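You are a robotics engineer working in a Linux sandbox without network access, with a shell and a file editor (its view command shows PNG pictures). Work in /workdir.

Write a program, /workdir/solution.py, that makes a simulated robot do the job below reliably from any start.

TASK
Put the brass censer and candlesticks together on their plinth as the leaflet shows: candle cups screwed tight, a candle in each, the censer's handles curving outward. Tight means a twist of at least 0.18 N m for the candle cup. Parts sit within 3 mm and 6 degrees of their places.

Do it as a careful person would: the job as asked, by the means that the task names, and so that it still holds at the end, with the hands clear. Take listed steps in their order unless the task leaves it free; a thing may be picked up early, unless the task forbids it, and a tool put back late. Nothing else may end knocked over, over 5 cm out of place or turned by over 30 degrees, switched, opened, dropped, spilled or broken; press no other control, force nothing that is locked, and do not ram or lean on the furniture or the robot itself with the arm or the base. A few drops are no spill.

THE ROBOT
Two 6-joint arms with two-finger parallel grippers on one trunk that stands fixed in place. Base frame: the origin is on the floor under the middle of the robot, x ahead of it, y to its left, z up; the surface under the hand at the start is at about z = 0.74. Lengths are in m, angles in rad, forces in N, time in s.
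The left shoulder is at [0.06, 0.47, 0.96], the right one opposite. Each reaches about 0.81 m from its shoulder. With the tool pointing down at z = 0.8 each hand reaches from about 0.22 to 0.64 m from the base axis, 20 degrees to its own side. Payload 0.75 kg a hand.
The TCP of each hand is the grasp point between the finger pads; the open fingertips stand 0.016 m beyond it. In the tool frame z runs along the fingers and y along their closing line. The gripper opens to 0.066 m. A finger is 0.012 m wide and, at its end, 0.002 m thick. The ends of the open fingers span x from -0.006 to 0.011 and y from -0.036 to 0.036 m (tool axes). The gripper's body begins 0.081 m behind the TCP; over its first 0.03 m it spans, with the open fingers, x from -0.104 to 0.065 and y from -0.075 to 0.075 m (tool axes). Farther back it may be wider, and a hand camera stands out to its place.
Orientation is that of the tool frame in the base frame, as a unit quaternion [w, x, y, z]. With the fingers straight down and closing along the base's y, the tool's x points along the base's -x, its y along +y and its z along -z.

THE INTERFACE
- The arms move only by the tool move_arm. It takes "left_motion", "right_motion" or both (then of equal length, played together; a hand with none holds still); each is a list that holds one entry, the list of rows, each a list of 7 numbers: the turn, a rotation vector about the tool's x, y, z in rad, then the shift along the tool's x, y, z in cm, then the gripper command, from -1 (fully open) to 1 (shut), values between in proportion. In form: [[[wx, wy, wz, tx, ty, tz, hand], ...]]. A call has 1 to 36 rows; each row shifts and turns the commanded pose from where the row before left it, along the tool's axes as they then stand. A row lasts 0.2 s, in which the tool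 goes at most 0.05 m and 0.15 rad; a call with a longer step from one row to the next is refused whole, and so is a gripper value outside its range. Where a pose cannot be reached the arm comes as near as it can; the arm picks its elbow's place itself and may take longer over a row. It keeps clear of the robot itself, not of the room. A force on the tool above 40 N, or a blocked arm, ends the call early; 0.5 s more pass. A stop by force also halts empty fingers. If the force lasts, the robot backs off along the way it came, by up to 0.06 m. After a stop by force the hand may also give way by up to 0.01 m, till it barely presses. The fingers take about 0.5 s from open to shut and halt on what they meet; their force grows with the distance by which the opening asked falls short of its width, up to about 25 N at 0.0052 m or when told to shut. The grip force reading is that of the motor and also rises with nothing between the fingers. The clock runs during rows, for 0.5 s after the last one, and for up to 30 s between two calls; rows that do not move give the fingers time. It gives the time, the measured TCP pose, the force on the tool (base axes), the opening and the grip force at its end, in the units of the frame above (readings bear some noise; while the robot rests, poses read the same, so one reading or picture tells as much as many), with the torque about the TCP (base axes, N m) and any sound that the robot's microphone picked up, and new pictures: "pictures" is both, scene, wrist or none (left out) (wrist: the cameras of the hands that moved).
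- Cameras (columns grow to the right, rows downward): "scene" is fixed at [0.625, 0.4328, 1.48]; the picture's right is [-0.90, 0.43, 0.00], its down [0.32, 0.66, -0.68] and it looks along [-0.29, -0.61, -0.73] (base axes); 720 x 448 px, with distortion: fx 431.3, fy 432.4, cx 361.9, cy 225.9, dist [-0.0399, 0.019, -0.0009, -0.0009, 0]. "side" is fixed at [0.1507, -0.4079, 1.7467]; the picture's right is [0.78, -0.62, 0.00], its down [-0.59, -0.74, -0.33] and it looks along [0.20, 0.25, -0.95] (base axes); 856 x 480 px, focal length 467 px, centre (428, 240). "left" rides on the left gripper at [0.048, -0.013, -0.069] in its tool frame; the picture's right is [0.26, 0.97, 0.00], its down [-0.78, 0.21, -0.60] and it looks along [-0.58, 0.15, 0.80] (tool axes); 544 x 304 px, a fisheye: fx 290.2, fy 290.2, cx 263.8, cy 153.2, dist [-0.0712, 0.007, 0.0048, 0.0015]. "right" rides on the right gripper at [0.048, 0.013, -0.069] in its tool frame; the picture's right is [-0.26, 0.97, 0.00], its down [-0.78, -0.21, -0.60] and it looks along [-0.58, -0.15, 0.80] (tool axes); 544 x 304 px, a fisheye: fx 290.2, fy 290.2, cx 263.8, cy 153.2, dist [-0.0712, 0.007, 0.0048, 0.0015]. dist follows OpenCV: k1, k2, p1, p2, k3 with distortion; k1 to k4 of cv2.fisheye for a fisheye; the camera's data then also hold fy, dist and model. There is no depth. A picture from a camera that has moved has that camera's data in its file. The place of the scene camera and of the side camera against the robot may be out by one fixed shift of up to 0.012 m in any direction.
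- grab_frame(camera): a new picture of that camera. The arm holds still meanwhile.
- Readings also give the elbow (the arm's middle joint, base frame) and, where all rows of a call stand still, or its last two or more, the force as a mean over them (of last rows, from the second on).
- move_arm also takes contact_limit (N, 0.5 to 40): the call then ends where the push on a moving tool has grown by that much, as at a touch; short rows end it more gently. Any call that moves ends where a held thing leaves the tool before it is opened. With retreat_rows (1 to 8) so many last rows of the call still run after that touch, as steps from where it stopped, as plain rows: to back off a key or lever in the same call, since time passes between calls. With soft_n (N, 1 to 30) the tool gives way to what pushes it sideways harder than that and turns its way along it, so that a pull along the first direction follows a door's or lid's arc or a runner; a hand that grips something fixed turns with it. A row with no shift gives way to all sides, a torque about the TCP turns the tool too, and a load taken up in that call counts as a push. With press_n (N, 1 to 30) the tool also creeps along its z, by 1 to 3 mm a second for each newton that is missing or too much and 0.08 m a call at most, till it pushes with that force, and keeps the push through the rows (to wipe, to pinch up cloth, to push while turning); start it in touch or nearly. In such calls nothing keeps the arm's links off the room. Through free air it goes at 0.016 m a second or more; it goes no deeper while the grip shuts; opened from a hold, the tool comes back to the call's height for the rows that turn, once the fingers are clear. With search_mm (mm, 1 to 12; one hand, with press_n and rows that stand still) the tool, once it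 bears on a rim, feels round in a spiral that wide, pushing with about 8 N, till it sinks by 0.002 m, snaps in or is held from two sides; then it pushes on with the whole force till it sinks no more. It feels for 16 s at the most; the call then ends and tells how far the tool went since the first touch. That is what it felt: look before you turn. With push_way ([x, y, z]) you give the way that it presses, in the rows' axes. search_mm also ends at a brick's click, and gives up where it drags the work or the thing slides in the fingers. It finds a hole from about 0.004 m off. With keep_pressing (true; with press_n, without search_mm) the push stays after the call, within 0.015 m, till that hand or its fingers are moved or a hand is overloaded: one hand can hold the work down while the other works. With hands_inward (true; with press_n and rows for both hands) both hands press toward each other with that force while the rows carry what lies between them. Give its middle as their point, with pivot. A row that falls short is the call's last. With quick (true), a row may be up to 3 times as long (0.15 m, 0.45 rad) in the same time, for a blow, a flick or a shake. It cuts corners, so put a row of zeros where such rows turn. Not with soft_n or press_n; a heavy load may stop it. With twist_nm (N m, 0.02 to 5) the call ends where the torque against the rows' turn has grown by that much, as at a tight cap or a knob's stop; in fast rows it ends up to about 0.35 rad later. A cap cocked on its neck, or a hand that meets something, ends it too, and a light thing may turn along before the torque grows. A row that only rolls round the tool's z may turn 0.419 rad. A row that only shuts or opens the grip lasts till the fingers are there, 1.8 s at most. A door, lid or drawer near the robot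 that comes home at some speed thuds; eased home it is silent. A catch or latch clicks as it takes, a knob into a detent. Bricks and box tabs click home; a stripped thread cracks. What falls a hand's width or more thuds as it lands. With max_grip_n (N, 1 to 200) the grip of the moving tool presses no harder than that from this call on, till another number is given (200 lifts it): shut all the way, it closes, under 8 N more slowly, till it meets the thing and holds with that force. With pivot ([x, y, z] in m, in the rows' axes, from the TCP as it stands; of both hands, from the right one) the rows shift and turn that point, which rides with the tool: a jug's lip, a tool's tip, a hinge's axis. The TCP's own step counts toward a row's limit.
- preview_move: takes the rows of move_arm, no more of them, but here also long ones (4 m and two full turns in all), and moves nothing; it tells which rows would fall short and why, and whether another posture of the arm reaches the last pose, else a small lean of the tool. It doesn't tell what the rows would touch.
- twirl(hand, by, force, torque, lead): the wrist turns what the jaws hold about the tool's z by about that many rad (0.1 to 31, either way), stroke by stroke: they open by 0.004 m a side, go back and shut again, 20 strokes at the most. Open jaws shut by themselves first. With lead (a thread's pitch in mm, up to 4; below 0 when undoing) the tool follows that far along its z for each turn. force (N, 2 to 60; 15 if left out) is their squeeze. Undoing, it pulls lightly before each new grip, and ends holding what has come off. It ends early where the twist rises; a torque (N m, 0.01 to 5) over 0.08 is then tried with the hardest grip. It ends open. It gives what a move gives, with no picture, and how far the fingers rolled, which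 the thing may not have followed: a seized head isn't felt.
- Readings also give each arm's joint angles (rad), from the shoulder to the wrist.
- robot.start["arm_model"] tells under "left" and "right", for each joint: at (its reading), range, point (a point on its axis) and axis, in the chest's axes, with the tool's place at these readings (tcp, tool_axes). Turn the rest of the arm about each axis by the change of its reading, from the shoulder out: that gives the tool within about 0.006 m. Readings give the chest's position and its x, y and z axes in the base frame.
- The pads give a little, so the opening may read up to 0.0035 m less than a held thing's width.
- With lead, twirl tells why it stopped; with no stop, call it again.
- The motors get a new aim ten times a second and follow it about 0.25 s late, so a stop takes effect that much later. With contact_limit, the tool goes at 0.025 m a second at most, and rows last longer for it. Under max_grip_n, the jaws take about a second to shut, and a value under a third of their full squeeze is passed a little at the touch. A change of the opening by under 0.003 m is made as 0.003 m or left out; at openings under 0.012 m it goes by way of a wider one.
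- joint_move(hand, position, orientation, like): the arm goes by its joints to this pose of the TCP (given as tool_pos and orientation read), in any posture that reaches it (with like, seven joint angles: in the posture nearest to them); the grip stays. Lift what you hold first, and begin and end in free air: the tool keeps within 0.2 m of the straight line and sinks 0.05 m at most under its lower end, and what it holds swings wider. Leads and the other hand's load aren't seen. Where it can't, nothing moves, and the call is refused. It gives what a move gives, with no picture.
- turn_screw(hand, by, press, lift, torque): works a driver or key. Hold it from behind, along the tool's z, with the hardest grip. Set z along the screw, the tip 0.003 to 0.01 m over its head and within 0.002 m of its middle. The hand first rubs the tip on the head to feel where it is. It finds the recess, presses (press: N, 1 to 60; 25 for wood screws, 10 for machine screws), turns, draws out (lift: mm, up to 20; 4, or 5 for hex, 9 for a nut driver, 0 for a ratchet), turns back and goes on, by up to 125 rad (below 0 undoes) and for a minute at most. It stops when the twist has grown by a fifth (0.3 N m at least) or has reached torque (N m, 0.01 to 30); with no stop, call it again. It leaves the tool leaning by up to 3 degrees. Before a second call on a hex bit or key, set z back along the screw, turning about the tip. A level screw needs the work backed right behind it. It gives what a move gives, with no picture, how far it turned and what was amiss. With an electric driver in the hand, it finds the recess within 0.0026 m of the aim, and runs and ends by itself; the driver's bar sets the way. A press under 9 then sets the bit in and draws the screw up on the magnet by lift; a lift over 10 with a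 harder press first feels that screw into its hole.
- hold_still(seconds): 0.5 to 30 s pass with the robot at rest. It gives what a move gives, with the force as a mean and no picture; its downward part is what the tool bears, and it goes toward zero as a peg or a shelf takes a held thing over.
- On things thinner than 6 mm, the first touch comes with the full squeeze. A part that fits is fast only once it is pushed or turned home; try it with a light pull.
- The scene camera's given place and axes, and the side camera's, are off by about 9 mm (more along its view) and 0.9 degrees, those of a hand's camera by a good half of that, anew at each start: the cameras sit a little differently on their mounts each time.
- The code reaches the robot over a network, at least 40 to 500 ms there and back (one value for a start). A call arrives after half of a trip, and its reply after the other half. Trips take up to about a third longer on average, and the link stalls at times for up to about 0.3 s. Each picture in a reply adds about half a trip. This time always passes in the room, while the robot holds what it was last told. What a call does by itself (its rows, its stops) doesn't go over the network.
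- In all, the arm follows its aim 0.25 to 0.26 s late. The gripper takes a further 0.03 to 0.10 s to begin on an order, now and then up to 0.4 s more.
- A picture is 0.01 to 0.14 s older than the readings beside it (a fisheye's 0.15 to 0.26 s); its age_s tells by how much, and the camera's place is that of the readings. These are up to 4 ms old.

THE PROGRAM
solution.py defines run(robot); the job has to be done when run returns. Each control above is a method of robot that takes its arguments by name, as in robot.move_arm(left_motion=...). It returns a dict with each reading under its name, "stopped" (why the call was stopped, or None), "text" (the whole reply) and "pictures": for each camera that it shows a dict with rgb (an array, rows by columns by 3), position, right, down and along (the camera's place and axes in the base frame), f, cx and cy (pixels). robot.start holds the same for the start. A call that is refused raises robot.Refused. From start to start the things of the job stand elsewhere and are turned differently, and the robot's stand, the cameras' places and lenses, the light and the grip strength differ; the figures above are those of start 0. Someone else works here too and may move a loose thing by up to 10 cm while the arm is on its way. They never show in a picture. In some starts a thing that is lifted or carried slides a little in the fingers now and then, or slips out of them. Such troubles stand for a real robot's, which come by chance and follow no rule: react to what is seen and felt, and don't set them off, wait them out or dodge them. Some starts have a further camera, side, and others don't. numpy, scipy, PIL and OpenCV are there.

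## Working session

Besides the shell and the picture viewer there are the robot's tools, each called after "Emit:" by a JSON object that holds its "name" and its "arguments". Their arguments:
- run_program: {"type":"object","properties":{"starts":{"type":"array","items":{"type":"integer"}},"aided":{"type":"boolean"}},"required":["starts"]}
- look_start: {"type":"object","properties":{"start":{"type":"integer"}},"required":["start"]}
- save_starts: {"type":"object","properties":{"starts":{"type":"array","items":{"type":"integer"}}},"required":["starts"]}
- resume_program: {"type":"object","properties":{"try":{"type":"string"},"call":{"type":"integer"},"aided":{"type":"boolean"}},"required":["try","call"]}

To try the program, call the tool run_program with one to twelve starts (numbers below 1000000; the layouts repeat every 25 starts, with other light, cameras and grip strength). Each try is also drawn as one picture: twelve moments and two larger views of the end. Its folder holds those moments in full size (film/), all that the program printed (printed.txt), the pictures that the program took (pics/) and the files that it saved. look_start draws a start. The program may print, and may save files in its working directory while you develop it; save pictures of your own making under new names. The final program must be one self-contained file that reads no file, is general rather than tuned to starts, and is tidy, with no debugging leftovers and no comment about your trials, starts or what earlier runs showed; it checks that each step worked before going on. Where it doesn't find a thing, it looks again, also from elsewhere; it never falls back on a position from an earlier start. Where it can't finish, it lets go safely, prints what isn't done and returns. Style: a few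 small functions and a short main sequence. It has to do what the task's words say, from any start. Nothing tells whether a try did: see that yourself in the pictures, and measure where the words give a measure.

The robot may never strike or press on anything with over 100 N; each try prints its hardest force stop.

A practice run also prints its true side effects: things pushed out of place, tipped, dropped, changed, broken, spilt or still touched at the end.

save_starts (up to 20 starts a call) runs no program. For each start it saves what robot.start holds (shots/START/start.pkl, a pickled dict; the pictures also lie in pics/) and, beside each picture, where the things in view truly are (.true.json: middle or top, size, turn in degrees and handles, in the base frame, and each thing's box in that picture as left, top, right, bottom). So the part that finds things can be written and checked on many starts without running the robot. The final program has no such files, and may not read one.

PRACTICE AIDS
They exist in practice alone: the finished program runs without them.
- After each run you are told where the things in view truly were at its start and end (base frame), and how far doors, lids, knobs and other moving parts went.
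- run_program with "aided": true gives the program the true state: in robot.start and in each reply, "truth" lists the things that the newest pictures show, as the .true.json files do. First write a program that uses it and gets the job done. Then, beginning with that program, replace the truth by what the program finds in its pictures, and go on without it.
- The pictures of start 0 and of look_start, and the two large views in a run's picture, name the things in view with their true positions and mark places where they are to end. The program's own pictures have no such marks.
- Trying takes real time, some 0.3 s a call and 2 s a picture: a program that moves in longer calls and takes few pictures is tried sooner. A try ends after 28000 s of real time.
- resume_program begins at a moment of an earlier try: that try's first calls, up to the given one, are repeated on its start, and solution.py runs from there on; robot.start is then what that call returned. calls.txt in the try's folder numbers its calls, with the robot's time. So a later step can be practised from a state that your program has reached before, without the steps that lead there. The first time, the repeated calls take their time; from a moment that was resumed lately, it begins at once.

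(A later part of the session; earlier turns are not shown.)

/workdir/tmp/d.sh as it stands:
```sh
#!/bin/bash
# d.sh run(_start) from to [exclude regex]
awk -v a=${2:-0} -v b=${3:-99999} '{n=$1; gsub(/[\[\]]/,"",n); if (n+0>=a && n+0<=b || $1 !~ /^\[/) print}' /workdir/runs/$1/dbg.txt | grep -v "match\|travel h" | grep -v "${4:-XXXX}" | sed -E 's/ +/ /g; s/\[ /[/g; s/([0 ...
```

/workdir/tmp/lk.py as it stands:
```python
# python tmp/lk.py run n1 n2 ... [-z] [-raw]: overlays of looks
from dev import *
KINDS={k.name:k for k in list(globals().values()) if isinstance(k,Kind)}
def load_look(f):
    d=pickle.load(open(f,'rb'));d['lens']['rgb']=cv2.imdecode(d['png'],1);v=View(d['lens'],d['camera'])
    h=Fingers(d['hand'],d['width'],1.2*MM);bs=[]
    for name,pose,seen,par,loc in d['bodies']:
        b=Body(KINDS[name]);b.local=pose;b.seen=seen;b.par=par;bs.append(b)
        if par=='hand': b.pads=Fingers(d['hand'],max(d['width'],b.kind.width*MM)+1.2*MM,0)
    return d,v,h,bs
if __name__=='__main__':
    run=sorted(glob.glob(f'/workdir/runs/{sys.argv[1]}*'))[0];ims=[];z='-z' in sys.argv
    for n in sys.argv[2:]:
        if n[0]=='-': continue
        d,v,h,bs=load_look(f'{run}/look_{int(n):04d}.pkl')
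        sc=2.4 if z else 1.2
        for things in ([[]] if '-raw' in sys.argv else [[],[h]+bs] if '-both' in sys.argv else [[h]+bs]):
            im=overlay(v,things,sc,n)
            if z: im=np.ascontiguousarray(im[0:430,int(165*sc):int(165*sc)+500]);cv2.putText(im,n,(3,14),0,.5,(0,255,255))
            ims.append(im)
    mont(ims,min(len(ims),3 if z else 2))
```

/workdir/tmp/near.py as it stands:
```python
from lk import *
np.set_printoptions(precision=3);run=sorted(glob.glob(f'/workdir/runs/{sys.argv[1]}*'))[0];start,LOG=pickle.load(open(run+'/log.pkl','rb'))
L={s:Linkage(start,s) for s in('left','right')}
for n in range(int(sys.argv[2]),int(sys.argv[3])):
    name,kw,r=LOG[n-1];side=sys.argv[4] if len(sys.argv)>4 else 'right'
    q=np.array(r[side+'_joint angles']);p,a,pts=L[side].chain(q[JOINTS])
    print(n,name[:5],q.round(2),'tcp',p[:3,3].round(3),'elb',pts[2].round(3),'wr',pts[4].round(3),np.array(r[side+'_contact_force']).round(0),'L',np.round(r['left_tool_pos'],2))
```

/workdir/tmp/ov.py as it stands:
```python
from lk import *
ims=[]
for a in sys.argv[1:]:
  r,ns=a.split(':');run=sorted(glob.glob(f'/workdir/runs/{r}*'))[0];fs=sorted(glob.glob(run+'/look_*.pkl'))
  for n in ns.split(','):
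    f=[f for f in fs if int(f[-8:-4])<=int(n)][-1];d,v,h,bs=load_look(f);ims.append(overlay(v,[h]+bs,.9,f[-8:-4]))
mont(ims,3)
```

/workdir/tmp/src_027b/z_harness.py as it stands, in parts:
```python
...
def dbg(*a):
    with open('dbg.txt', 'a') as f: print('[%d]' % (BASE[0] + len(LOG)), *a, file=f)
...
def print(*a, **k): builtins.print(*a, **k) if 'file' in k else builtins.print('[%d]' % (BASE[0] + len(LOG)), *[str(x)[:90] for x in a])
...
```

View /workdir/tmp/a.png

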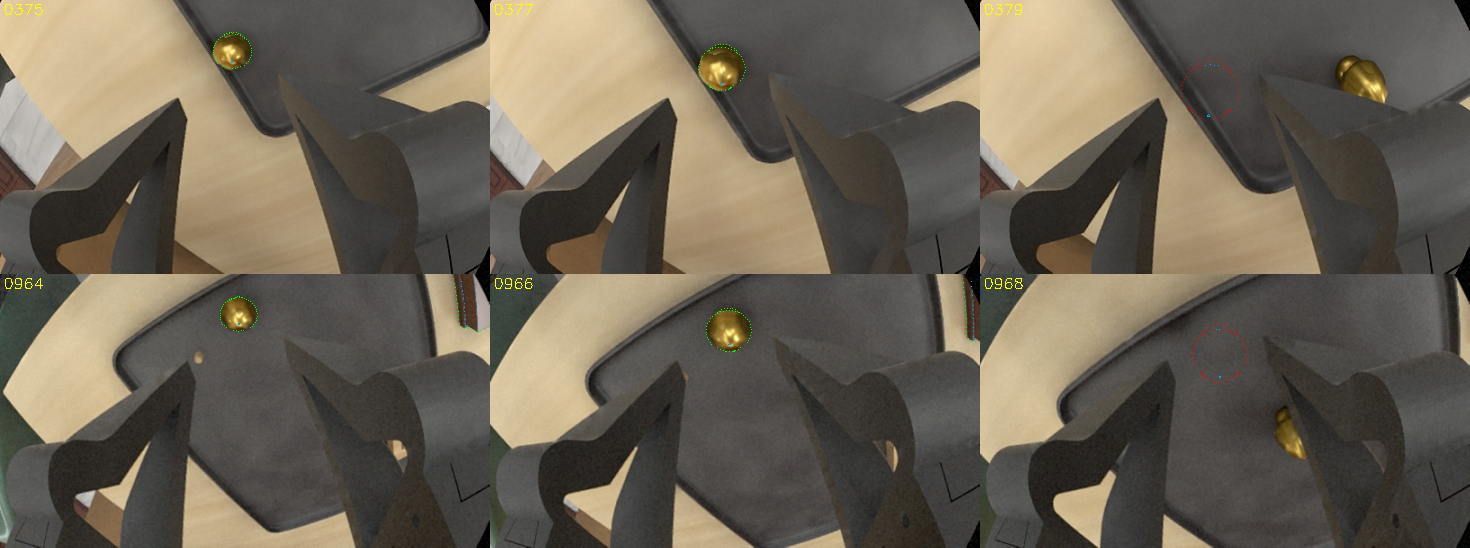

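```bash
cd /workdir; bash tmp/d.sh 028_start145 679 760 | cut -c1-150; cd tmp; python near.py 028_start145 692 712; python ov.py 028_start145:691,693,698,707,740,744 >/dev/null 2>&1
```

```text
[679] look r [-0.6 -0.4 0.3 0.1 -0.1 0.1] foot+81/89
[679] left candlestick foot True [-0.5 1.1 1.4] 0.2
[679] state saved stem
[679] near left stem cost 2.8 (14, 14, array([0.2, 0.0, 0.7]))
[687] look l [-0.1 0.1 1.5 0.2 -0.1 0. ] pede+64/59 bowl+62/75 foot+77/82
[689] look l [-0.4 -0.4 -1.1 -0. -0. 0.1] stem+77/76 cand+81/78 pede+65/68 foot+68/91
[691] look l [0.2 0.2 -0.5 -0.1 -0. 0. ] stem+72/74 cand+81/74 foot+57/88
[693] look l [0. 0.1 -0.2 0. 0. -0. ] cup+83/100 stem+67/69 cand+80/56 plin!61/19
[693] line [2.2 -0.7]
[694] line [-1.4 -0.1]
[695] line [-0.8 1.1]
[696] line [0.6 0.2]
[696] pick off [-0.1 1.1 -3.8 ]
[698] look l [-0.2 -0.1 -0.1 0.1 -0. -0. ] cup+83/100 stem+70/74 cand+80/65
[698] line [-0.9 -3.1]
[699] line [-0.6 3.7]
[700] line [-0.1 -2.9]
[701] line [0.5 1.2]
[702] line [-1.2 -2.3]
[703] line [-0.3 0.9]
[704] line [0.9 -2.9]
[705] pick off [3.1 -3.4 12.6 ]
[707] look l [0.3 -0. 0.2 0. 0.1 -0.1] stem+70/73 cand+81/62
[707] line [-1.3 1.9]
[708] line [0.1 -1.9]
[709] line [0.9 -0.8]
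[710] line [0.6 0.8]
[711] line [-0.2 -0.1]
[711] pick off [0.9 -1.4 6.1]
[712] closed 44.0 0.1
[712] TROUBLE the stem is not between the fingers
[712] state saved stem
[717] look l [-0.3 -0.2 0.2 0.1 -0.1 0.1] cand+83/81 cand+83/87
[721] look l [-0.2 0.2 0.1 0. -0.2 0.1] cand+81/83 pede+71/78 foot+78/94
[725] look l [-0.1 -0.1 -0. 0.1 -0.1 0.1] cand+81/73 cand+81/79 pede+64/47 foot+75/74
[729] look l [-1.2 1.1 -1.1 -0.3 -0.3 -0.1] cand+83/73 foot+78/88
[733] look l [-0.6 -0.3 -0.6 0.1 -0.3 0.1] cand+81/74 cand+80/72
[733] examined stem [468.2 -21.4] merit 73 [454.7 -19.8 744.7] lean 0
[733] near left stem cost 5.6 (21, 21, array([0.2, 0.0, 0.7]))
[738] look l [-0.2 0.6 0.1 -0.1 -0.2 -0. ] cand+82/70 cand+81/82 pede+72/90 foot+76/67
[740] look l [0. -0.5 -0.2 0. -0.2 -0. ] cand+82/73 cand+83/83 foot+76/76 stem+74/89
[742] look l [0.5 0.3 -0.3 -0. 0. -0. ] cup+78/78 cand+84/83 stem+70/81
[744] look l [0.2 0.3 -0.1 -0.1 0. 0. ] cup+77/78 cand+70/68 stem+65/54
[744] line [0.3 -1.0]
[745] line [1.2 0.3 ]
[746] line [-1.0 0.5]
[747] line [1.4 -0.6]
[748] line [-1.0 -0.7 ]
[749] line [0.0 -0.5]
[749] pick off [-0.5 0.9 -1.9]
[751] closed 26.3 33.0
[752] look l [-0. -0.1 0.1 0.1 -0.1 0. ] cup+76/77 cand+73/71 stem+61/50
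[754] look l [-0.1 -0.7 -0.3 0.1 -0. -0.1] cup+80/87 cand+84/78 cand+83/76 foot+73/80 stem+62/51
[754] in hand True [-0.6 0.1 0.2 -0.1 -0.4 0.1] 25.5
[759] look l [1.1 -0.5 -0.7 0. 0. 0.1] cand+88/91 foot+83/83 stem+65/58
692 move_ [ 0.29 -0.28  0.    2.18 -0.03  1.23  0.26] tcp [ 0.311 -0.401  0.968] elb [ 0.034 -0.478  1.265] wr [ 0.306 -0.397  1.167] [-2. -1.  0.] L [ 0.45 -0.02  0.77]
693 move_ [ 0.29 -0.28  0.    2.18 -0.03  1.23  0.26] tcp [ 0.311 -0.401  0.968] elb [ 0.035 -0.478  1.265] wr [ 0.306 -0.397  1.167] [-2. -1. -0.] L [ 0.45 -0.02  0.77]
694 move_ [ 0.29 -0.28  0.    2.18 -0.03  1.23  0.26] tcp [ 0.311 -0.401  0.968] elb [ 0.035 -0.478  1.265] wr [ 0.306 -0.397  1.167] [-2. -2. -0.] L [ 0.45 -0.02  0.77]
695 move_ [ 0.29 -0.28  0.    2.18 -0.03  1.23  0.26] tcp [ 0.311 -0.401  0.968] elb [ 0.035 -0.478  1.265] wr [ 0.306 -0.397  1.167] [-2. -0. -0.] L [ 0.45 -0.02  0.77]
696 move_ [ 0.29 -0.28  0.    2.18 -0.03  1.23  0.26] tcp [ 0.311 -0.401  0.968] elb [ 0.035 -0.478  1.265] wr [ 0.306 -0.397  1.167] [-2. -1. -1.] L [ 0.45 -0.02  0.77]
697 move_ [ 0.29 -0.28  0.    2.18 -0.03  1.23  0.26] tcp [ 0.311 -0.401  0.968] elb [ 0.035 -0.478  1.265] wr [ 0.306 -0.397  1.167] [-2. -1.  1.] L [ 0.45 -0.02  0.77]
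698 move_ [ 0.29 -0.28  0.    2.18 -0.03  1.23  0.26] tcp [ 0.311 -0.401  0.968] elb [ 0.035 -0.478  1.265] wr [ 0.306 -0.397  1.167] [-2. -1.  1.] L [ 0.45 -0.02  0.78]
699 move_ [ 0.29 -0.28  0.    2.18 -0.03  1.23  0.26] tcp [ 0.311 -0.401  0.968] elb [ 0.035 -0.478  1.265] wr [ 0.306 -0.397  1.167] [-2. -0. -0.] L [ 0.46 -0.02  0.79]
700 move_ [ 0.29 -0.28  0.    2.18 -0.03  1.23  0.26] tcp [ 0.312 -0.401  0.968] elb [ 0.035 -0.478  1.265] wr [ 0.307 -0.397  1.168] [-1. -0.  1.] L [ 0.45 -0.02  0.78]
701 move_ [ 0.29 -0.28  0.    2.18 -0.03  1.23  0.26] tcp [ 0.312 -0.401  0.968] elb [ 0.035 -0.478  1.265] wr [ 0.307 -0.397  1.168] [-2. -1.  1.] L [ 0.45 -0.02  0.79]
702 move_ [ 0.29 -0.28  0.    2.18 -0.03  1.23  0.26] tcp [ 0.312 -0.401  0.968] elb [ 0.035 -0.478  1.265] wr [ 0.307 -0.397  1.168] [-1. -0. -0.] L [ 0.45 -0.02  0.78]
703 move_ [ 0.29 -0.28  0.    2.18 -0.03  1.23  0.26] tcp [ 0.312 -0.401  0.968] elb [ 0.035 -0.478  1.265] wr [ 0.307 -0.397  1.168] [-2. -0. -0.] L [ 0.45 -0.02  0.79]
704 move_ [ 0.29 -0.28  0.    2.18 -0.03  1.23  0.26] tcp [ 0.312 -0.401  0.968] elb [ 0.035 -0.478  1.265] wr [ 0.307 -0.397  1.168] [-2. -1. -0.] L [ 0.45 -0.02  0.78]
705 move_ [ 0.29 -0.28  0.    2.18 -0.03  1.23  0.26] tcp [ 0.312 -0.401  0.968] elb [ 0.035 -0.478  1.265] wr [ 0.307 -0.397  1.168] [-1. -0.  0.] L [ 0.45 -0.02  0.79]
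706 move_ [ 0.29 -0.28  0.    2.18 -0.03  1.23  0.26] tcp [ 0.312 -0.401  0.968] elb [ 0.035 -0.478  1.265] wr [ 0.307 -0.396  1.167] [-1.  0.  0.] L [ 0.45 -0.02  0.77]
707 move_ [ 0.29 -0.28  0.    2.18 -0.03  1.23  0.26] tcp [ 0.312 -0.401  0.968] elb [ 0.035 -0.478  1.265] wr [ 0.307 -0.396  1.167] [-1. -0.  0.] L [ 0.45 -0.02  0.77]
708 move_ [ 0.29 -0.28  0.    2.18 -0.03  1.23  0.26] tcp [ 0.312 -0.401  0.968] elb [ 0.035 -0.478  1.265] wr [ 0.307 -0.396  1.167] [-1. -0.  1.] L [ 0.45 -0.02  0.77]
709 move_ [ 0.29 -0.28  0.    2.18 -0.03  1.23  0.26] tcp [ 0.312 -0.401  0.968] elb [ 0.035 -0.478  1.265] wr [ 0.307 -0.396  1.167] [-1. -0. -1.] L [ 0.45 -0.02  0.78]
710 move_ [ 0.29 -0.28  0.    2.18 -0.03  1.23  0.26] tcp [ 0.312 -0.401  0.968] elb [ 0.035 -0.478  1.265] wr [ 0.307 -0.396  1.167] [-2. -0.  0.] L [ 0.45 -0.02  0.78]
711 move_ [ 0.29 -0.28  0.    2.18 -0.03  1.23  0.26] tcp [ 0.312 -0.401  0.968] elb [ 0.035 -0.478  1.265] wr [ 0.307 -0.396  1.167] [-1. -0.  1.] L [ 0.45 -0.02  0.78]
```

View /workdir/tmp/a.png

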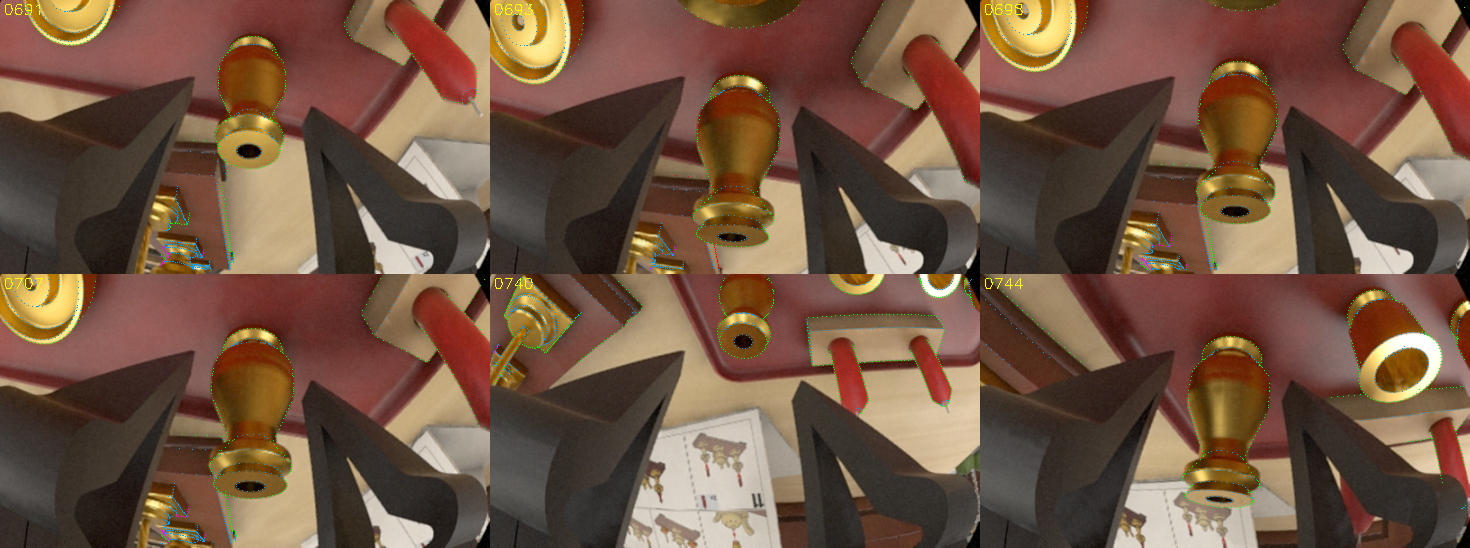

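```bash
cd /workdir; cat > tmp/st1.py <<'EOF'
import re,glob,collections,numpy as np
cnt=collections.Counter(); fails=[]
offs=[]
for f in sorted(glob.glob('runs/02[05678]_start*/dbg.txt')):
    L=open(f).read().splitlines(); run=[];side='r'
    for i,l in enumerate(L):
        m=re.match(r'\[(\d+)\] look (\w)',l)
        if m: side=m.group(2)
        m=re.match(r'\[(\d+)\]\s+line \[(.*)\]',l)
        if m: run.append([float(x) for x in m.group(2).split()])
        elif run:
            cnt[side,len(run)]+=1
            if len(run)==7 and np.hypot(*run[-1])>1.5: fails.append((f[5:18],l[:60],np.round(np.array(run)[:,1],1).tolist(),np.round(np.array(run)[:,0],1).tolist()))
            run=[]
print(sorted(cnt.items()))
for x in fails: print(x)
EOF
python tmp/st1.py; grep -h -B3 "closed" runs/02[05678]_start*/dbg.txt | grep -c "pick off"; grep -H "not between\|not where" runs/02[05678]_start*/dbg.txt | cut -c1-110
```

```text
[(('l', 1), 131), (('l', 2), 72), (('l', 3), 54), (('l', 4), 28), (('l', 5), 24), (('l', 6), 6), (('l', 7), 16), (('r', 1), 423), (('r', 2), 455), (('r', 3), 363), (('r', 4), 223), (('r', 5), 191), (('r', 6), 121), (('r', 7), 332)]
('020_start102/', '[183]   down [-0.44  1.15 12.97  0.24 -0.11 -0.32] [-1.  6. ', [-2.3, -1.9, -0.4, -0.4, 1.3, 1.0, -1.5], [0.6, 0.1, -1.0, -0.5, -0.1, 0.7, 0.4])
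('020_start104/', '[1346]   down [ 1.21 -0.08 19.13  0.01  0.32  0.08] [-1.  3.', [-1.1, -1.1, 1.3, 0.4, -0.7, -0.5, 1.7], [0.1, 0.2, 0.8, -0.4, -0.3, -0.4, -0.3])
('020_start105/', '[1506]   down [ 1.41 -0.53 14.19  0.2  -0.13 -0.12] [ 0.  7.', [-0.6, -0.9, -0.6, 0.8, 1.0, 0.7, -2.1], [-0.4, -0.5, -1.2, -0.4, -0.0, 0.1, 0.3])
('020_start106/', '[150]   down [-0.15 -0.16  3.06 -0.02  0.05 -0.11] [-1. -3. ', [-2.6, -0.6, -0.7, -0.8, 1.1, 0.1, -0.5], [-0.3, 0.0, -0.0, -0.0, 0.7, -0.8, -1.6])
('020_start107/', '[395]   down [ 0.73  0.38 10.53 -0.22  0.12 -0.01] [-1.  2. ', [-1.7, 1.3, -0.1, -0.5, 1.1, 0.8, -1.6], [-0.3, 0.6, -0.5, -0.5, -0.2, 0.1, 0.4])
('020_start107/', '[444]   down [-0.44 -1.08  3.94 -0.05  0.12  0.04] [ 1.  1. ', [-2.7, 0.7, 0.3, -1.0, -1.3, -0.9, 2.3], [-0.9, 1.2, 0.5, -0.3, -0.9, -1.0, -0.1])
('020_start107/', '[883] pick off [-0.42 -1.6  -3.44]', [-0.4, -0.7, -0.7, -0.9, -0.8, -0.8, -0.9], [0.8, 0.8, 0.5, 0.4, 0.3, 0.1, -1.2])
('020_start108/', '[735]   down [-0.31  0.09 75.51 -0.35  0.31 -0.11] [-1.  0. ', [-0.7, -0.5, -0.7, -0.8, 0.1, 0.3, -0.5], [0.6, -0.1, -0.2, -0.3, -0.6, -0.5, 1.8])
('020_start108/', '[1183]   down [ 0.62  0.12  4.83 -0.05  0.31 -0.08] [-2.  0.', [-1.5, -1.1, -0.9, -0.8, 1.4, -0.5, -0.7], [0.1, 0.2, 0.2, 0.1, -0.3, -0.5, 1.7])
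('020_start109/', '[432] pick off [-1.82 -2.59 -3.84]', [-1.2, -1.8, -2.1, -2.1, -1.0, -3.7, -2.2], [-0.7, -0.8, -0.8, -0.6, 0.2, -0.0, 0.6])
('020_start109/', '[441] pick off [ 0.31 -1.39 -6.61]', [-0.6, 1.0, -4.0, 0.7, -2.0, 2.0, -1.8], [-1.0, -1.3, -0.1, 1.0, -1.5, -0.9, -1.0])
('020_start109/', '[706]   down [-1.54 -1.08 74.88 -0.42  0.7  -0.08] [-1.  4. ', [-1.1, 1.4, -0.8, 0.7, -3.9, -2.1, -1.5], [-0.9, -0.4, -0.5, 1.2, 0.9, 0.7, -0.2])
('020_start111/', '[831]   down [ 0.33  0.05 75.62 -0.04  0.32  0.28] [-2.  2. ', [-2.0, -0.6, -0.7, 1.1, -0.1, -0.5, 1.5], [-1.0, -0.3, -0.0, 0.4, -0.7, -0.8, 0.4])
('020_start112/', '[146]   down [ 1.21  0.26  7.99  0.11  0.08 -0.06] [ 3.  4. ', [-1.3, 1.9, 1.4, 1.3, -1.5, 2.3, 1.6], [-0.8, -0.0, 0.5, 0.5, -0.2, -0.6, 0.3])
('020_start113/', '[1151]   down [ 1.75 -1.01 21.98  0.02  0.05 -0.1 ] [ 0.  3.', [-1.2, 0.7, -1.5, -1.2, -0.6, -0.7, -0.7], [-0.7, 0.1, 0.8, 0.8, -0.0, -0.1, -1.4])
('020_start113/', '[1464] pick off [-0.06  0.18  3.27]', [3.9, -0.8, -0.6, -2.9, -2.5, -2.0, -4.6], [2.4, -2.3, -1.4, -1.0, -0.4, -0.6, 0.0])
('020_start113/', '[1525] pick off [ 2.43 -0.32  0.91]', [3.8, 1.2, 0.4, 0.4, -1.4, 1.0, -3.7], [2.9, -2.2, -1.4, -1.1, 1.3, -2.1, -2.0])
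('020_start113/', '[1534] pick off [-2.73 -1.63  4.13]', [1.3, -0.9, 1.6, -1.7, 2.5, -0.9, 3.9], [-0.8, -1.4, -1.2, 1.6, -1.2, -1.3, 0.6])
('020_start113/', '[1543] pick off [ 1.54  1.69 -7.35]', [-0.4, -1.0, 0.2, 0.1, 0.7, -2.4, 2.9], [-1.6, -1.4, -0.9, -1.1, -0.5, 0.7, -1.0])
('020_start114/', '[1344] pick off [-4.02 -1.92 -3.35]', [1.9, -5.6, -5.0, -4.4, -3.2, -4.1, -4.1], [-0.2, 0.2, 0.2, 0.3, 0.7, -0.3, -0.7])
('020_start114/', '[1353] pick off [-1.39 -1.13  6.25]', [-5.1, -1.5, -1.4, -1.9, -1.3, -2.1, -2.2], [1.1, 1.0, 0.6, -0.3, -0.3, -0.1, -0.9])
('020_start114/', '[1442] pick off [2.18 0.91 3.02]', [-2.0, 4.6, 3.3, 2.7, 1.3, 1.3, 1.8], [-1.5, -0.8, -0.0, 0.2, 0.2, 0.2, 0.2])
('020_start114/', '[1475] pick off [ 0.74 -0.07 -6.01]', [-0.5, 1.7, 2.0, 1.2, 1.2, 3.2, 3.0], [-1.5, -0.2, 0.1, 0.2, 0.3, -0.0, -0.0])
('020_start115/', '[197]   down [-0.07 -0.54  3.85 -0.41  0.05  0.25] [-2.  1. ', [-1.4, -0.9, -0.4, -0.5, 0.3, -1.7, 2.7], [-0.7, 0.1, 0.4, 0.5, -0.9, -1.0, -1.2])
('025_start15/d', '[671]   down 0 [-0.82  0.38 73.8  -0.43  0.4   0.33] [-2.  1', [-0.7, 0.5, -1.4, -0.2, -0.4, 0.6, -1.9], [0.5, 0.9, 1.0, 0.7, -0.9, 0.5, 0.5])
('025_start15/d', '[780]   down 0 [ 0.42 -1.74 74.61 -0.52  0.45  0.32] [ 2.  2', [-2.6, -1.3, -1.0, 0.4, -0.6, 0.1, 1.2], [-1.2, 0.3, 0.6, 1.1, 0.5, -0.5, 1.8])
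('025_start15/d', '[1885]   down 0 [ 1.88  0.29 19.69  0.16 -0.29 -0.21] [ 0.  ', [-0.2, -0.5, -0.3, -0.2, -0.3, 0.5, -0.9], [-0.7, -0.2, 0.7, 0.9, 0.5, 0.5, -1.3])
('025_start5/db', '[1264]   down 0 [-0.71  0.57 75.42 -0.06  0.05  0.16] [  0. ', [-1.1, -0.9, -0.9, 1.7, 1.4, -1.8, 2.3], [0.1, 0.7, 0.3, 0.8, -0.7, -0.6, 1.0])
('026_start117/', '[1345]   down 0 2 [-1.07 -0.48  4.61 -0.4   0.51  0.26]', [-0.8, -0.4, -0.9, -0.9, -0.9, -0.8, 1.3], [0.9, 0.6, -0.2, -0.2, -0.3, -0.0, 1.3])
('026_start117/', '[1441] pick off [-0.73  1.91 -4.19]', [-0.5, -0.5, 1.7, -0.5, 1.0, -0.5, 1.7], [-1.0, -0.9, 0.4, 1.1, 0.5, -0.7, -0.0])
('026_start117/', '[1509]   down 1 0 [ 0.55  0.67 24.43  0.34 -0.55  0.07]', [-0.5, -0.4, -0.2, 1.4, 0.2, -0.7, 1.2], [-0.6, -0.5, -0.5, 0.2, 0.8, 1.2, -2.4])
('026_start118/', '[161]   down 0 0 [ 0.25  0.31  5.08  0.04 -0.45  0.24]', [-2.7, -0.5, 1.9, 1.4, -0.5, 0.8, 1.4], [-1.0, -0.3, -0.5, 0.5, -0.6, -0.8, 0.6])
('026_start118/', '[579]   down 0 0 [-0.39  0.04  5.25 -0.08 -0.2  -0.07]', [-2.2, -1.5, -0.9, -0.7, -0.7, -1.2, 2.1], [1.4, -0.0, -0.2, -0.4, 0.3, 0.4, -0.1])
('026_start120/', '[1546] pick off [-0.71 -0.46 -6.75]', [0.8, -1.5, 1.4, -1.0, 1.7, -0.8, 2.3], [-0.6, -0.5, 0.4, 0.9, 0.8, 0.6, -0.2])
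('026_start121/', '[143]   down 0 0 [0.96 0.46 8.67 0.02 0.17 0.33]', [-1.8, -1.3, 2.8, -0.5, 1.2, 1.4, -2.9], [0.2, 0.4, 0.6, -1.2, 0.7, -1.1, -0.0])
('026_start121/', '[458]   down 0 0 [-0.1   0.16  4.91  0.05 -0.13  0.46]', [-1.9, -1.3, -1.2, -1.0, 1.3, -0.1, 0.2], [0.8, -0.4, -1.0, -1.0, 0.4, 1.9, -1.7])
('027_start125/', '[837]   down 0 2 [-1.54 -0.49 74.91 -0.47  0.71 -0.07]', [-0.7, -0.6, -0.7, 0.8, -0.2, -0.7, 1.2], [-0.2, -0.1, -0.1, 0.8, -1.0, 0.4, -1.2])
('027_start126/', '[492]   down 0 0 [-0.7  -0.98  5.99 -0.22  0.02 -0.36]', [-3.2, -1.2, -1.1, 1.8, -1.4, -1.1, 1.5], [-0.2, 0.3, 0.4, -0.2, -0.4, -0.4, -1.0])
('027_start126/', '[985] pick off [-0.66  0.36  1.11]', [1.0, 1.4, -1.4, 1.9, -1.0, -0.7, 2.5], [0.3, 0.6, 0.0, -0.6, -0.9, 0.4, -0.4])
('027_start126/', '[1250] pick off [-0.4   1.08  3.02]', [2.5, 2.8, 0.2, -2.8, 0.9, -1.5, -1.8], [-0.4, -1.1, -1.7, -0.9, 0.2, 1.0, -2.5])
('027_start127/', '[153]   down 0 0 [ 0.31  0.28  3.17  0.12 -0.07 -0.37]', [-1.2, -1.1, -0.6, -0.6, -0.6, 0.9, -2.7], [0.6, 0.6, -0.4, -0.4, 0.5, 0.3, -0.4])
('027_start129/', '[957]   down 0 2 [-0.33 -1.63 67.58  0.01  0.12 -0.05]', [-1.6, 0.4, -1.2, 0.8, 0.9, -0.4, 2.0], [-0.5, -0.6, 0.6, -0.0, -0.2, -0.4, -0.8])
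('027_start130/', '[1147] pick off [-0.78  0.62  4.69]', [5.2, 0.9, 0.8, 0.8, 0.7, -1.1, 0.8], [-0.4, -0.5, 0.1, 0.4, 0.7, 0.5, -1.9])
('027_start133/', '[284]   down 0 0 [ 0.5  -0.95 11.34  0.12  0.15 -0.28]', [-1.4, -1.3, 0.9, -0.6, 0.6, 0.5, -2.7], [-1.1, 0.0, -0.5, 1.1, -1.0, -0.9, -0.6])
('028_start135/', '[731]   down 0 0 [ 0.97  2.13  8.37 -0.05 -0.73  0.09]', [-1.5, -1.2, 0.1, 0.6, 1.7, 1.7, 1.3], [0.4, 0.2, 2.4, -1.2, -0.7, -0.6, 0.8])
('028_start144/', '[426]   down 1 0 [ 2.04  1.24 14.66  0.2  -0.66  0.41]', [-2.3, -1.8, -0.8, -0.7, -0.7, 1.8, -1.1], [0.2, 0.5, -0.6, -0.5, -0.5, 1.2, 1.7])
('028_start145/', '[705] pick off [ 3.18 -3.4  12.6 ]', [-3.2, 3.7, -3.0, 1.2, -2.4, 1.0, -2.9], [-1.0, -0.7, -0.1, 0.6, -1.2, -0.3, 1.0])
('028_start158/', '[154]   down 0 0 [-1.23 -0.64  4.01 -0.23  0.19  0.05]', [-2.9, 1.0, -1.6, 0.1, 0.4, -0.8, 1.4], [-0.4, -0.0, 0.7, -1.2, -1.1, 1.1, -1.3])
1271
runs/020_start102/dbg.txt:[303] TROUBLE the handle is not between the fingers
runs/020_start102/dbg.txt:[344] TROUBLE the handle is not between the fingers
runs/020_start102/dbg.txt:[384] TROUBLE the handle is not between the fingers
runs/020_start107/dbg.txt:[1020] TROUBLE the drip pan is not where it was
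runs/020_start112/dbg.txt:[869] TROUBLE the drip pan is not where it was
runs/020_start114/dbg.txt:[323] TROUBLE the finial is not where it was
runs/025_start15/dbg.txt:[338] TROUBLE the stem is not where it was
runs/026_start122/dbg.txt:[853] TROUBLE the stem is not where it was
runs/026_start123/dbg.txt:[1338] TROUBLE the candle cup is not where it was
runs/027_start124/dbg.txt:[907] TROUBLE the drip pan is not between the fingers
runs/027_start125/dbg.txt:[934] TROUBLE the drip pan is not between the fingers
runs/027_start129/dbg.txt:[482] TROUBLE the lid is not where it was
runs/027_start133/dbg.txt:[430] TROUBLE the finial is not where it was
runs/027_start133/dbg.txt:[534] TROUBLE the finial is not between the fingers
runs/027_start133/dbg.txt:[571] TROUBLE the finial is not between the fingers
runs/027_start133/dbg.txt:[607] TROUBLE the finial is not between the fingers
runs/027_start133/dbg.txt:[647] TROUBLE the finial is not between the fingers
runs/028_start135/dbg.txt:[582] TROUBLE the plinth is not where it was
runs/028_start135/dbg.txt:[756] TROUBLE the stem is not where it was
runs/028_start137/dbg.txt:[132] TROUBLE the plinth is not where it was
runs/028_start137/dbg.txt:[618] TROUBLE the stem is not where it was
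runs/028_start140/dbg.txt:[228] TROUBLE the bowl is not where it was
runs/028_start140/dbg.txt:[843] TROUBLE the candlestick foot is not where it was
runs/028_start140/dbg.txt:[889] TROUBLE the candlestick foot is not where it was
runs/028_start140/dbg.txt:[977] TROUBLE the candlestick foot is not where it was
runs/028_start140/dbg.txt:[1020] TROUBLE the candlestick foot is not where it was
runs/028_start140/dbg.txt:[1067] TROUBLE the candlestick foot is not where it was
runs/028_start143/dbg.txt:[228] TROUBLE the handle is not where it was
runs/028_start143/dbg.txt:[383] TROUBLE the finial is not between the fingers
runs/028_start143/dbg.txt:[454] TROUBLE the candlestick foot is not where it was
runs/028_start143/dbg.txt:[1890] TROUBLE the stem is not where it was
runs/028_start143/dbg.txt:[1920] TROUBLE the stem is not where it was
runs/028_start143/dbg.txt:[2042] TROUBLE the stem is not where it was
runs/028_start144/dbg.txt:[742] TROUBLE the bowl is not where it was
runs/028_start144/dbg.txt:[900] TROUBLE the lid is not where it was
runs/028_start144/dbg.txt:[973] TROUBLE the finial is not between the fingers
runs/028_start144/dbg.txt:[1180] TROUBLE the stem is not where it was
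runs/028_start145/dbg.txt:[304] TROUBLE the lid is not where it was
runs/028_start145/dbg.txt:[392] TROUBLE the lid is not where it was
runs/028_start145/dbg.txt:[492] TROUBLE the candlestick foot is not where it was
runs/028_start145/dbg.txt:[712] TROUBLE the stem is not between the fingers
runs/028_start156/dbg.txt:[193] TROUBLE the handle is not where it was
runs/028_start156/dbg.txt:[409] TROUBLE the candlestick foot is not where it was
runs/028_start156/dbg.txt:[472] TROUBLE the plinth is not where it was
runs/028_start158/dbg.txt:[251] TROUBLE the handle is not where it was
runs/028_start158/dbg.txt:[680] TROUBLE the candlestick foot is not where it was
```

```bash
cd /workdir; cat > tmp/st2.py <<'EOF'
import re,glob,collections,numpy as np
# false "missing" sightings of the part that is being approached, in picks that then worked
names={'pedestal':'pede','bowl':'bowl','handle':'hand','lid':'lid','finial':'fini','candlestick foot':'foot','stem':'stem','drip pan':'pan','candle cup':'cup','candle':'cand'}
out=[];tot=0
for f in sorted(glob.glob('runs/02[05678]_start*/dbg.txt')):
    L=open(f).read().splitlines(); cur=None
    for l in L:
        m=re.match(r'\[(\d+)\] (?:plan|near \w+) (.*) cost',l)
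        if m: cur=(names[m.group(2)],[],m.group(1))
        elif cur and ' look ' in l:
            cur[1].append(re.findall(cur[0]+r'([+!]\d+/\d+)',l))
        elif cur and ('in hand' in l or 'TROUBLE' in l):
            tot+=1
            if any('!' in x for r in cur[1] for x in r): out.append((f[5:18],cur[2],cur[0],cur[1],l.split('] ',1)[1][:40]))
            cur=None
print(tot,len(out))
for o in out: print(o[0],o[1],o[2],' | '.join(','.join(r) for r in o[3]),o[4])
EOF
python tmp/st2.py | cut -c1-190
```

```text
636 54
025_start5/db 306 stem +75/92 | +67/82 | +57/76 | +55/68 | !54/60 | +57/61 | +56/60 TROUBLE the stem has left the fingers
026_start116/ 769 stem +75/81,+63/77 | +63/70,+62/73 | +60/64 | +55/54 | !48/38,+64/58 | +69/68,+64/56 in hand True [-0.29 -0.03  3.72 -0.85  0
026_start117/ 564 foot  |  |  |  | !53/52,+75/89 | +74/87 in hand True [-0.36 -0.12 -0.55  0.03 -0
026_start120/ 729 stem +72/84 | +64/71 | +55/63 | !52/50 | !53/47 | +55/59 in hand True [ 0.74  0.16 -1.53 -0.06  2
026_start121/ 329 fini  | +63/95 | +55/81 | !54/83 | !43/71 | +66/79 in hand True [ 0.27 -0.01 -0.97 -0.09  0
026_start121/ 1101 cup +64/83 | +68/58 | !49/61 | !49/38 | +56/52 | +69/61 in hand True [-0.2  -0.22 -1.21  0.31 -5
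026_start122/ 339 fini  | +71/93 | +63/84 | !54/77 | +57/79 | +70/84 in hand True [ 0.39 -0.18 -0.99  0.33 -0
026_start122/ 843 stem !12/0 | !4/0 TROUBLE the stem is not where it was
026_start122/ 919 stem +74/92 | +65/85 | +58/59 | !53/42 | !47/44 | +62/47 in hand True [ 0.61 -0.38 -1.29  0.33  1
026_start123/ 448 fini  | +59/90 | +61/84 | !49/80 | !53/77 | +59/79 in hand True [-0.22 -0.23 -0.45  0.24  0
026_start123/ 1328 cup !33/21 | !34/7 TROUBLE the candle cup is not where it w
026_start123/ 1395 cup +66/81 | +66/68 | +58/49 | !54/39 | +55/47 | +68/64 in hand True [ 0.26  0.12 -0.1   0.05 -1
026_start123/ 1574 cand  | +68/53 | +62/32 | +60/25 | !47/27 | +60/37 in hand True [-0.11 -0.13  0.14  0.26 -0
027_start125/ 797 stem +62/54 | !45/40,+78/90 | !39/29,+71/76 | +68/75 | +77/77,+62/57 | +70/70,+63/58 in hand True [ 0.23  0.1  -0.06 -0.22  0
027_start126/ 412 fini  | +63/96 | +56/91 | !43/82 | !36/74 | +62/90 in hand True [-0.78 -0.27 -0.52  0.63 -0
027_start127/ 1280 cup  | +61/76 | +64/76 | +63/75 | !51/72 | !53/70 in hand False [0. 0. 0. 0. 0. 0.] 25.4
027_start127/ 1365 cup !40/20 | +69/68 | +64/51 | +60/46 | +62/57 | +69/61 in hand True [-0.49  0.13 -0.48 -0.02 -2
027_start127/ 1587 cand  |  | +66/31 | +64/30 | !52/29 | +66/36 in hand True [-0.43 -0.24  0.15  0.39 -0
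027_start128/ 636 stem +62/80 | +56/86 | !53/81 | !51/72 | !47/68 | +56/79 in hand True [ 1.64  0.3  -0.78 -0.02  0
027_start128/ 677 stem +68/92 | +59/50 | !25/34 | !29/14 | +62/59 | +65/74 in hand True [ 2.65 -1.53  3.74  1.35 11
027_start128/ 1298 cup +65/89 | +59/79 | +60/78 | +56/77 | !47/64 | !53/67 in hand False [0. 0. 0. 0. 0. 0.] 25.4
027_start128/ 1341 cup +63/80 | +61/79 | +61/79 | +57/76 | !53/58 | !54/65 in hand False [0. 0. 0. 0. 0. 0.] 24.5
027_start131/ 796 stem  | +82/95 | +77/83 | +75/77 | +74/81,+68/56 | !58/15,+72/71 in hand True [-0.04  0.04 -0.11 -0.35  0
027_start132/ 430 fini  | +57/98 | +67/94 | +56/91 | !49/83 | +67/95 in hand True [-0.63  0.05 -0.18 -0.01 -0
027_start133/ 422 fini  | !23/0 | !23/0 TROUBLE the finial is not where it was
027_start133/ 593 fini +80/68 | +80/61 | +56/43 | !46/32 TROUBLE the finial is not between the fi
027_start133/ 631 fini  | +80/68 | +56/28 | !20/10 | !20/10 TROUBLE the finial is not between the fi
028_start135/ 354 lid !8/2 | +73/97 | +72/90 | +70/94 | +74/98 | +78/95 in hand True [-0.53 -0.32 -0.82  1.13 -0
028_start135/ 423 fini  | +73/90 | +71/84 | +62/80 | !53/68 | +62/74 in hand True [-0.03 -0.38 -0.4   0.43 -0
028_start135/ 746 stem !0/0 | !0/0 TROUBLE the stem is not where it was
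028_start137/ 383 fini  | +66/88 | +66/56 | +65/90 | !52/72 | +69/76 in hand True [-0.65  0.28 -0.38  0.15 -1
028_start137/ 608 stem !5/0 | !9/0 TROUBLE the stem is not where it was
028_start140/ 222 bowl !9/0 | !9/0 TROUBLE the bowl is not where it was
028_start140/ 431 fini  | +63/94 | +59/89 | +62/90 | +58/83 | !46/70 in hand False [-0.23  2.34 -0.46 -1.33 -
028_start140/ 475 foot !18/1 |  |  |  | +78/86 | +78/85 in hand True [-0.15  0.09 -0.22 -0.24 -0
028_start140/ 777 stem  | +58/83 | +56/87 | +55/90 | +56/85 | !49/84 in hand False [-0.13  1.37  1.34 -0.36  
028_start143/ 222 hand !13/0,!40/0 | !12/0,!36/0 TROUBLE the handle is not where it was
028_start143/ 371 fini  | +78/95 | !13/0 | !11/0 TROUBLE the finial is not between the fi
028_start143/ 448 foot !30/1 | !36/7 TROUBLE the candlestick foot is not wher
028_start143/ 1882 stem  | !45/51 | !45/49 TROUBLE the stem is not where it was
028_start143/ 1913 stem !53/47 | !47/37 TROUBLE the stem is not where it was
028_start143/ 2023 stem  | +57/65 | !50/66 TROUBLE the right arm was stopped in row
028_start143/ 2032 stem  | !54/55 | !50/51 TROUBLE the stem is not where it was
028_start144/ 894 lid !11/0 | !8/0 TROUBLE the lid is not where it was
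028_start144/ 960 fini  | +76/94 | !1/0 | !1/0 TROUBLE the finial is not between the fi
028_start144/ 1174 stem !16/0 | !11/0 TROUBLE the stem is not where it was
028_start145/ 298 lid !0/0 | !0/0 TROUBLE the lid is not where it was
028_start145/ 370 fini  | +56/91 | +64/83 | +59/66 | !52/72 | +71/75 in hand True [-0.74  0.02 -0.53 -0.08 -0
028_start145/ 444 fini  | +66/85 | +64/78 | +67/77 | !52/71 | +69/64 in hand True [-0.55  0.09 -0.3  -0.6   0
028_start145/ 486 foot !14/0 | !12/0 TROUBLE the candlestick foot is not wher
028_start156/ 187 hand !22/14,!0/0 | !12/2,!0/0 TROUBLE the handle is not where it was
028_start156/ 403 foot !16/6 | !14/6 TROUBLE the candlestick foot is not wher
028_start158/ 245 hand !15/0,!1/0 | !11/0,!3/0 TROUBLE the handle is not where it was
028_start158/ 482 foot !39/24 |  |  |  | +80/90 | +78/90 in hand True [ 0.05  0.06 -0.06  0.03 -0
```

```bash
cd /workdir; for x in "020_start107 1005 1050" "020_start112 855 900" "020_start114 312 350" "025_start15 325 365" "026_start122 835 880" "026_start123 1322 1365" "027_start129 468 510" "027_start133 420 470"; do echo "== $x"; bash tmp/d.sh $x "line\|look\|down\|state" | cut -c1-120; done; cat tmp/moved.py
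```

```text
== 020_start107 1005 1050
[1008] lowered drip pan 0 [-1.8 1.4 4.4 0.2 0.0 -0.2]
[1012] plan right drip pan pitch 0 strain 0.2
[1020] TROUBLE the drip pan is not where it was
[1032] plan right drip pan pitch 7 strain 0.9
[1032] plan left drip pan pitch 0 strain 0.3
[1044] pick off [-0.5 1.0 -1.3]
[1046] closed 55.7 33.2
[1049] in hand True [-0.3 -0.1 0. -0.0 0.0 -0. ] 55.7
== 020_start112 855 900
[857] lowered drip pan 0 [-2.1 -0.3 0.5 0.1 0.5 0.2]
[861] plan right drip pan pitch 0 strain 0.2
[869] TROUBLE the drip pan is not where it was
[881] plan right drip pan pitch 0 strain 0.2
[894] pick off [-0.1 0.9 0.6]
[896] closed 55.4 32.9
[899] in hand True [-0.9 -0.1 -0.1 0.3 0.6 -0.0] 55.4
== 020_start114 312 350
[315] left lid True [-0.8 -0.7 0.7] 0.5
[315] plan right finial pitch 0 strain 0.3
[323] TROUBLE the finial is not where it was
[336] plan right finial pitch 0 strain 0.3
== 025_start15 325 365
[326] lowered stem 0 [-0.0 0.6 3.8 0.4 0.3 0.6]
[330] plan stem cost 1.6 38 55 candlestick foot
[338] TROUBLE the stem is not where it was
== 026_start122 835 880
[843] examined stem [299.8 101.8] merit 60 [313.4 83.3 757.5] lean 82
[843] near right stem cost 2.9 (17, 8, array([0.4 , -0.5, 0.7]))
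[853] TROUBLE the stem is not where it was
[877] examined stem [348.9 51.9] merit 57 [344.5 25.2 757.4] lean 91
[877] near right stem cost 4.5 (17, 8, array([0.3, -0.5, 0.7]))
== 026_start123 1322 1365
[1324] lowered candle cup 0 [2.1 -2.1 7.4 -0.0 0.1 0.0]
[1328] plan candle cup cost 1.1 26 62 candlestick foot
[1338] TROUBLE the candle cup is not where it was
[1362] examined candle cup [308.8 53.9] merit 68 [315.6 62.1 757.8] lean 91
[1362] near left candle cup cost 1.0 (1, 13, array([0.3, 0.0, 0.7]))
== 027_start129 468 510
[471] pick off [-0.9 -0.4 -0.5]
[473] closed 18.7 28.0
[476] in hand True [0.9 -0.1 -1.9 -0.2 1.5 1.9] 18.7
[482] TROUBLE the lid is not where it was
[488] stays finial [-0.1 -2.6 -1.1 -0.0 0. -0.1] 19 76 75
[499] lowered finial 0 [-0.4 -1.1 4.1 0.6 0.8 0.2]
[503] plan finial cost 1.8 18 70 lid
== 027_start133 420 470
[422] left lid True [-1.0 -0.9 -0.2] 0.4
[422] plan finial cost 0.3 0 0 lid
[426] MOVED finial [25.9 11.6 -0.6 0.6 0.7 1.6] 36 67 28
[430] TROUBLE the finial is not where it was
[451] examined finial [705.6 -430.2] merit 40 [701.5 -430.6 770.3] lean 44
[469] examined finial [710.7 -369.0] merit 49 [708.8 -380.4 773.7] lean 32
from lk import *
import re
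for run in sorted(glob.glob('/workdir/runs/019_*')+glob.glob('/workdir/runs/02[067]_*')+glob.glob('/workdir/runs/02[89]_*')+glob.glob('/workdir/runs/03*_*')):
    s=int(run.split('start')[1]);T=truth(s%25);n0=int(sorted(glob.glob(run+'/state_*'))[0][-8:-4]);fs=sorted(glob.glob(run+'/look_*.pkl'))
    f=[f for f in fs if int(f[-8:-4])<=n0][-1];B=pickle.load(open(f,'rb'))['bodies'];E=pickle.load(open(fs[-1],'rb'))['bodies'];o=[]
    for t in T:
        n=t['name'].split()[-1];d=[length(p[:2,3]-t['centre'][:2]) for k,p,*_ in B if k.split()[-1]==n]
        if not d or min(d)>.015: o.append('%s %s'%(n,d and round(min(d)*1e3)))
    a,b=[[p for k,p,*_ in X if k=='plinth'] for X in (B,E)]
    print(run[-12:],o,(gap(b[0],a[0])*U)[[0,1,5]].round(0) if a and b else '')
```

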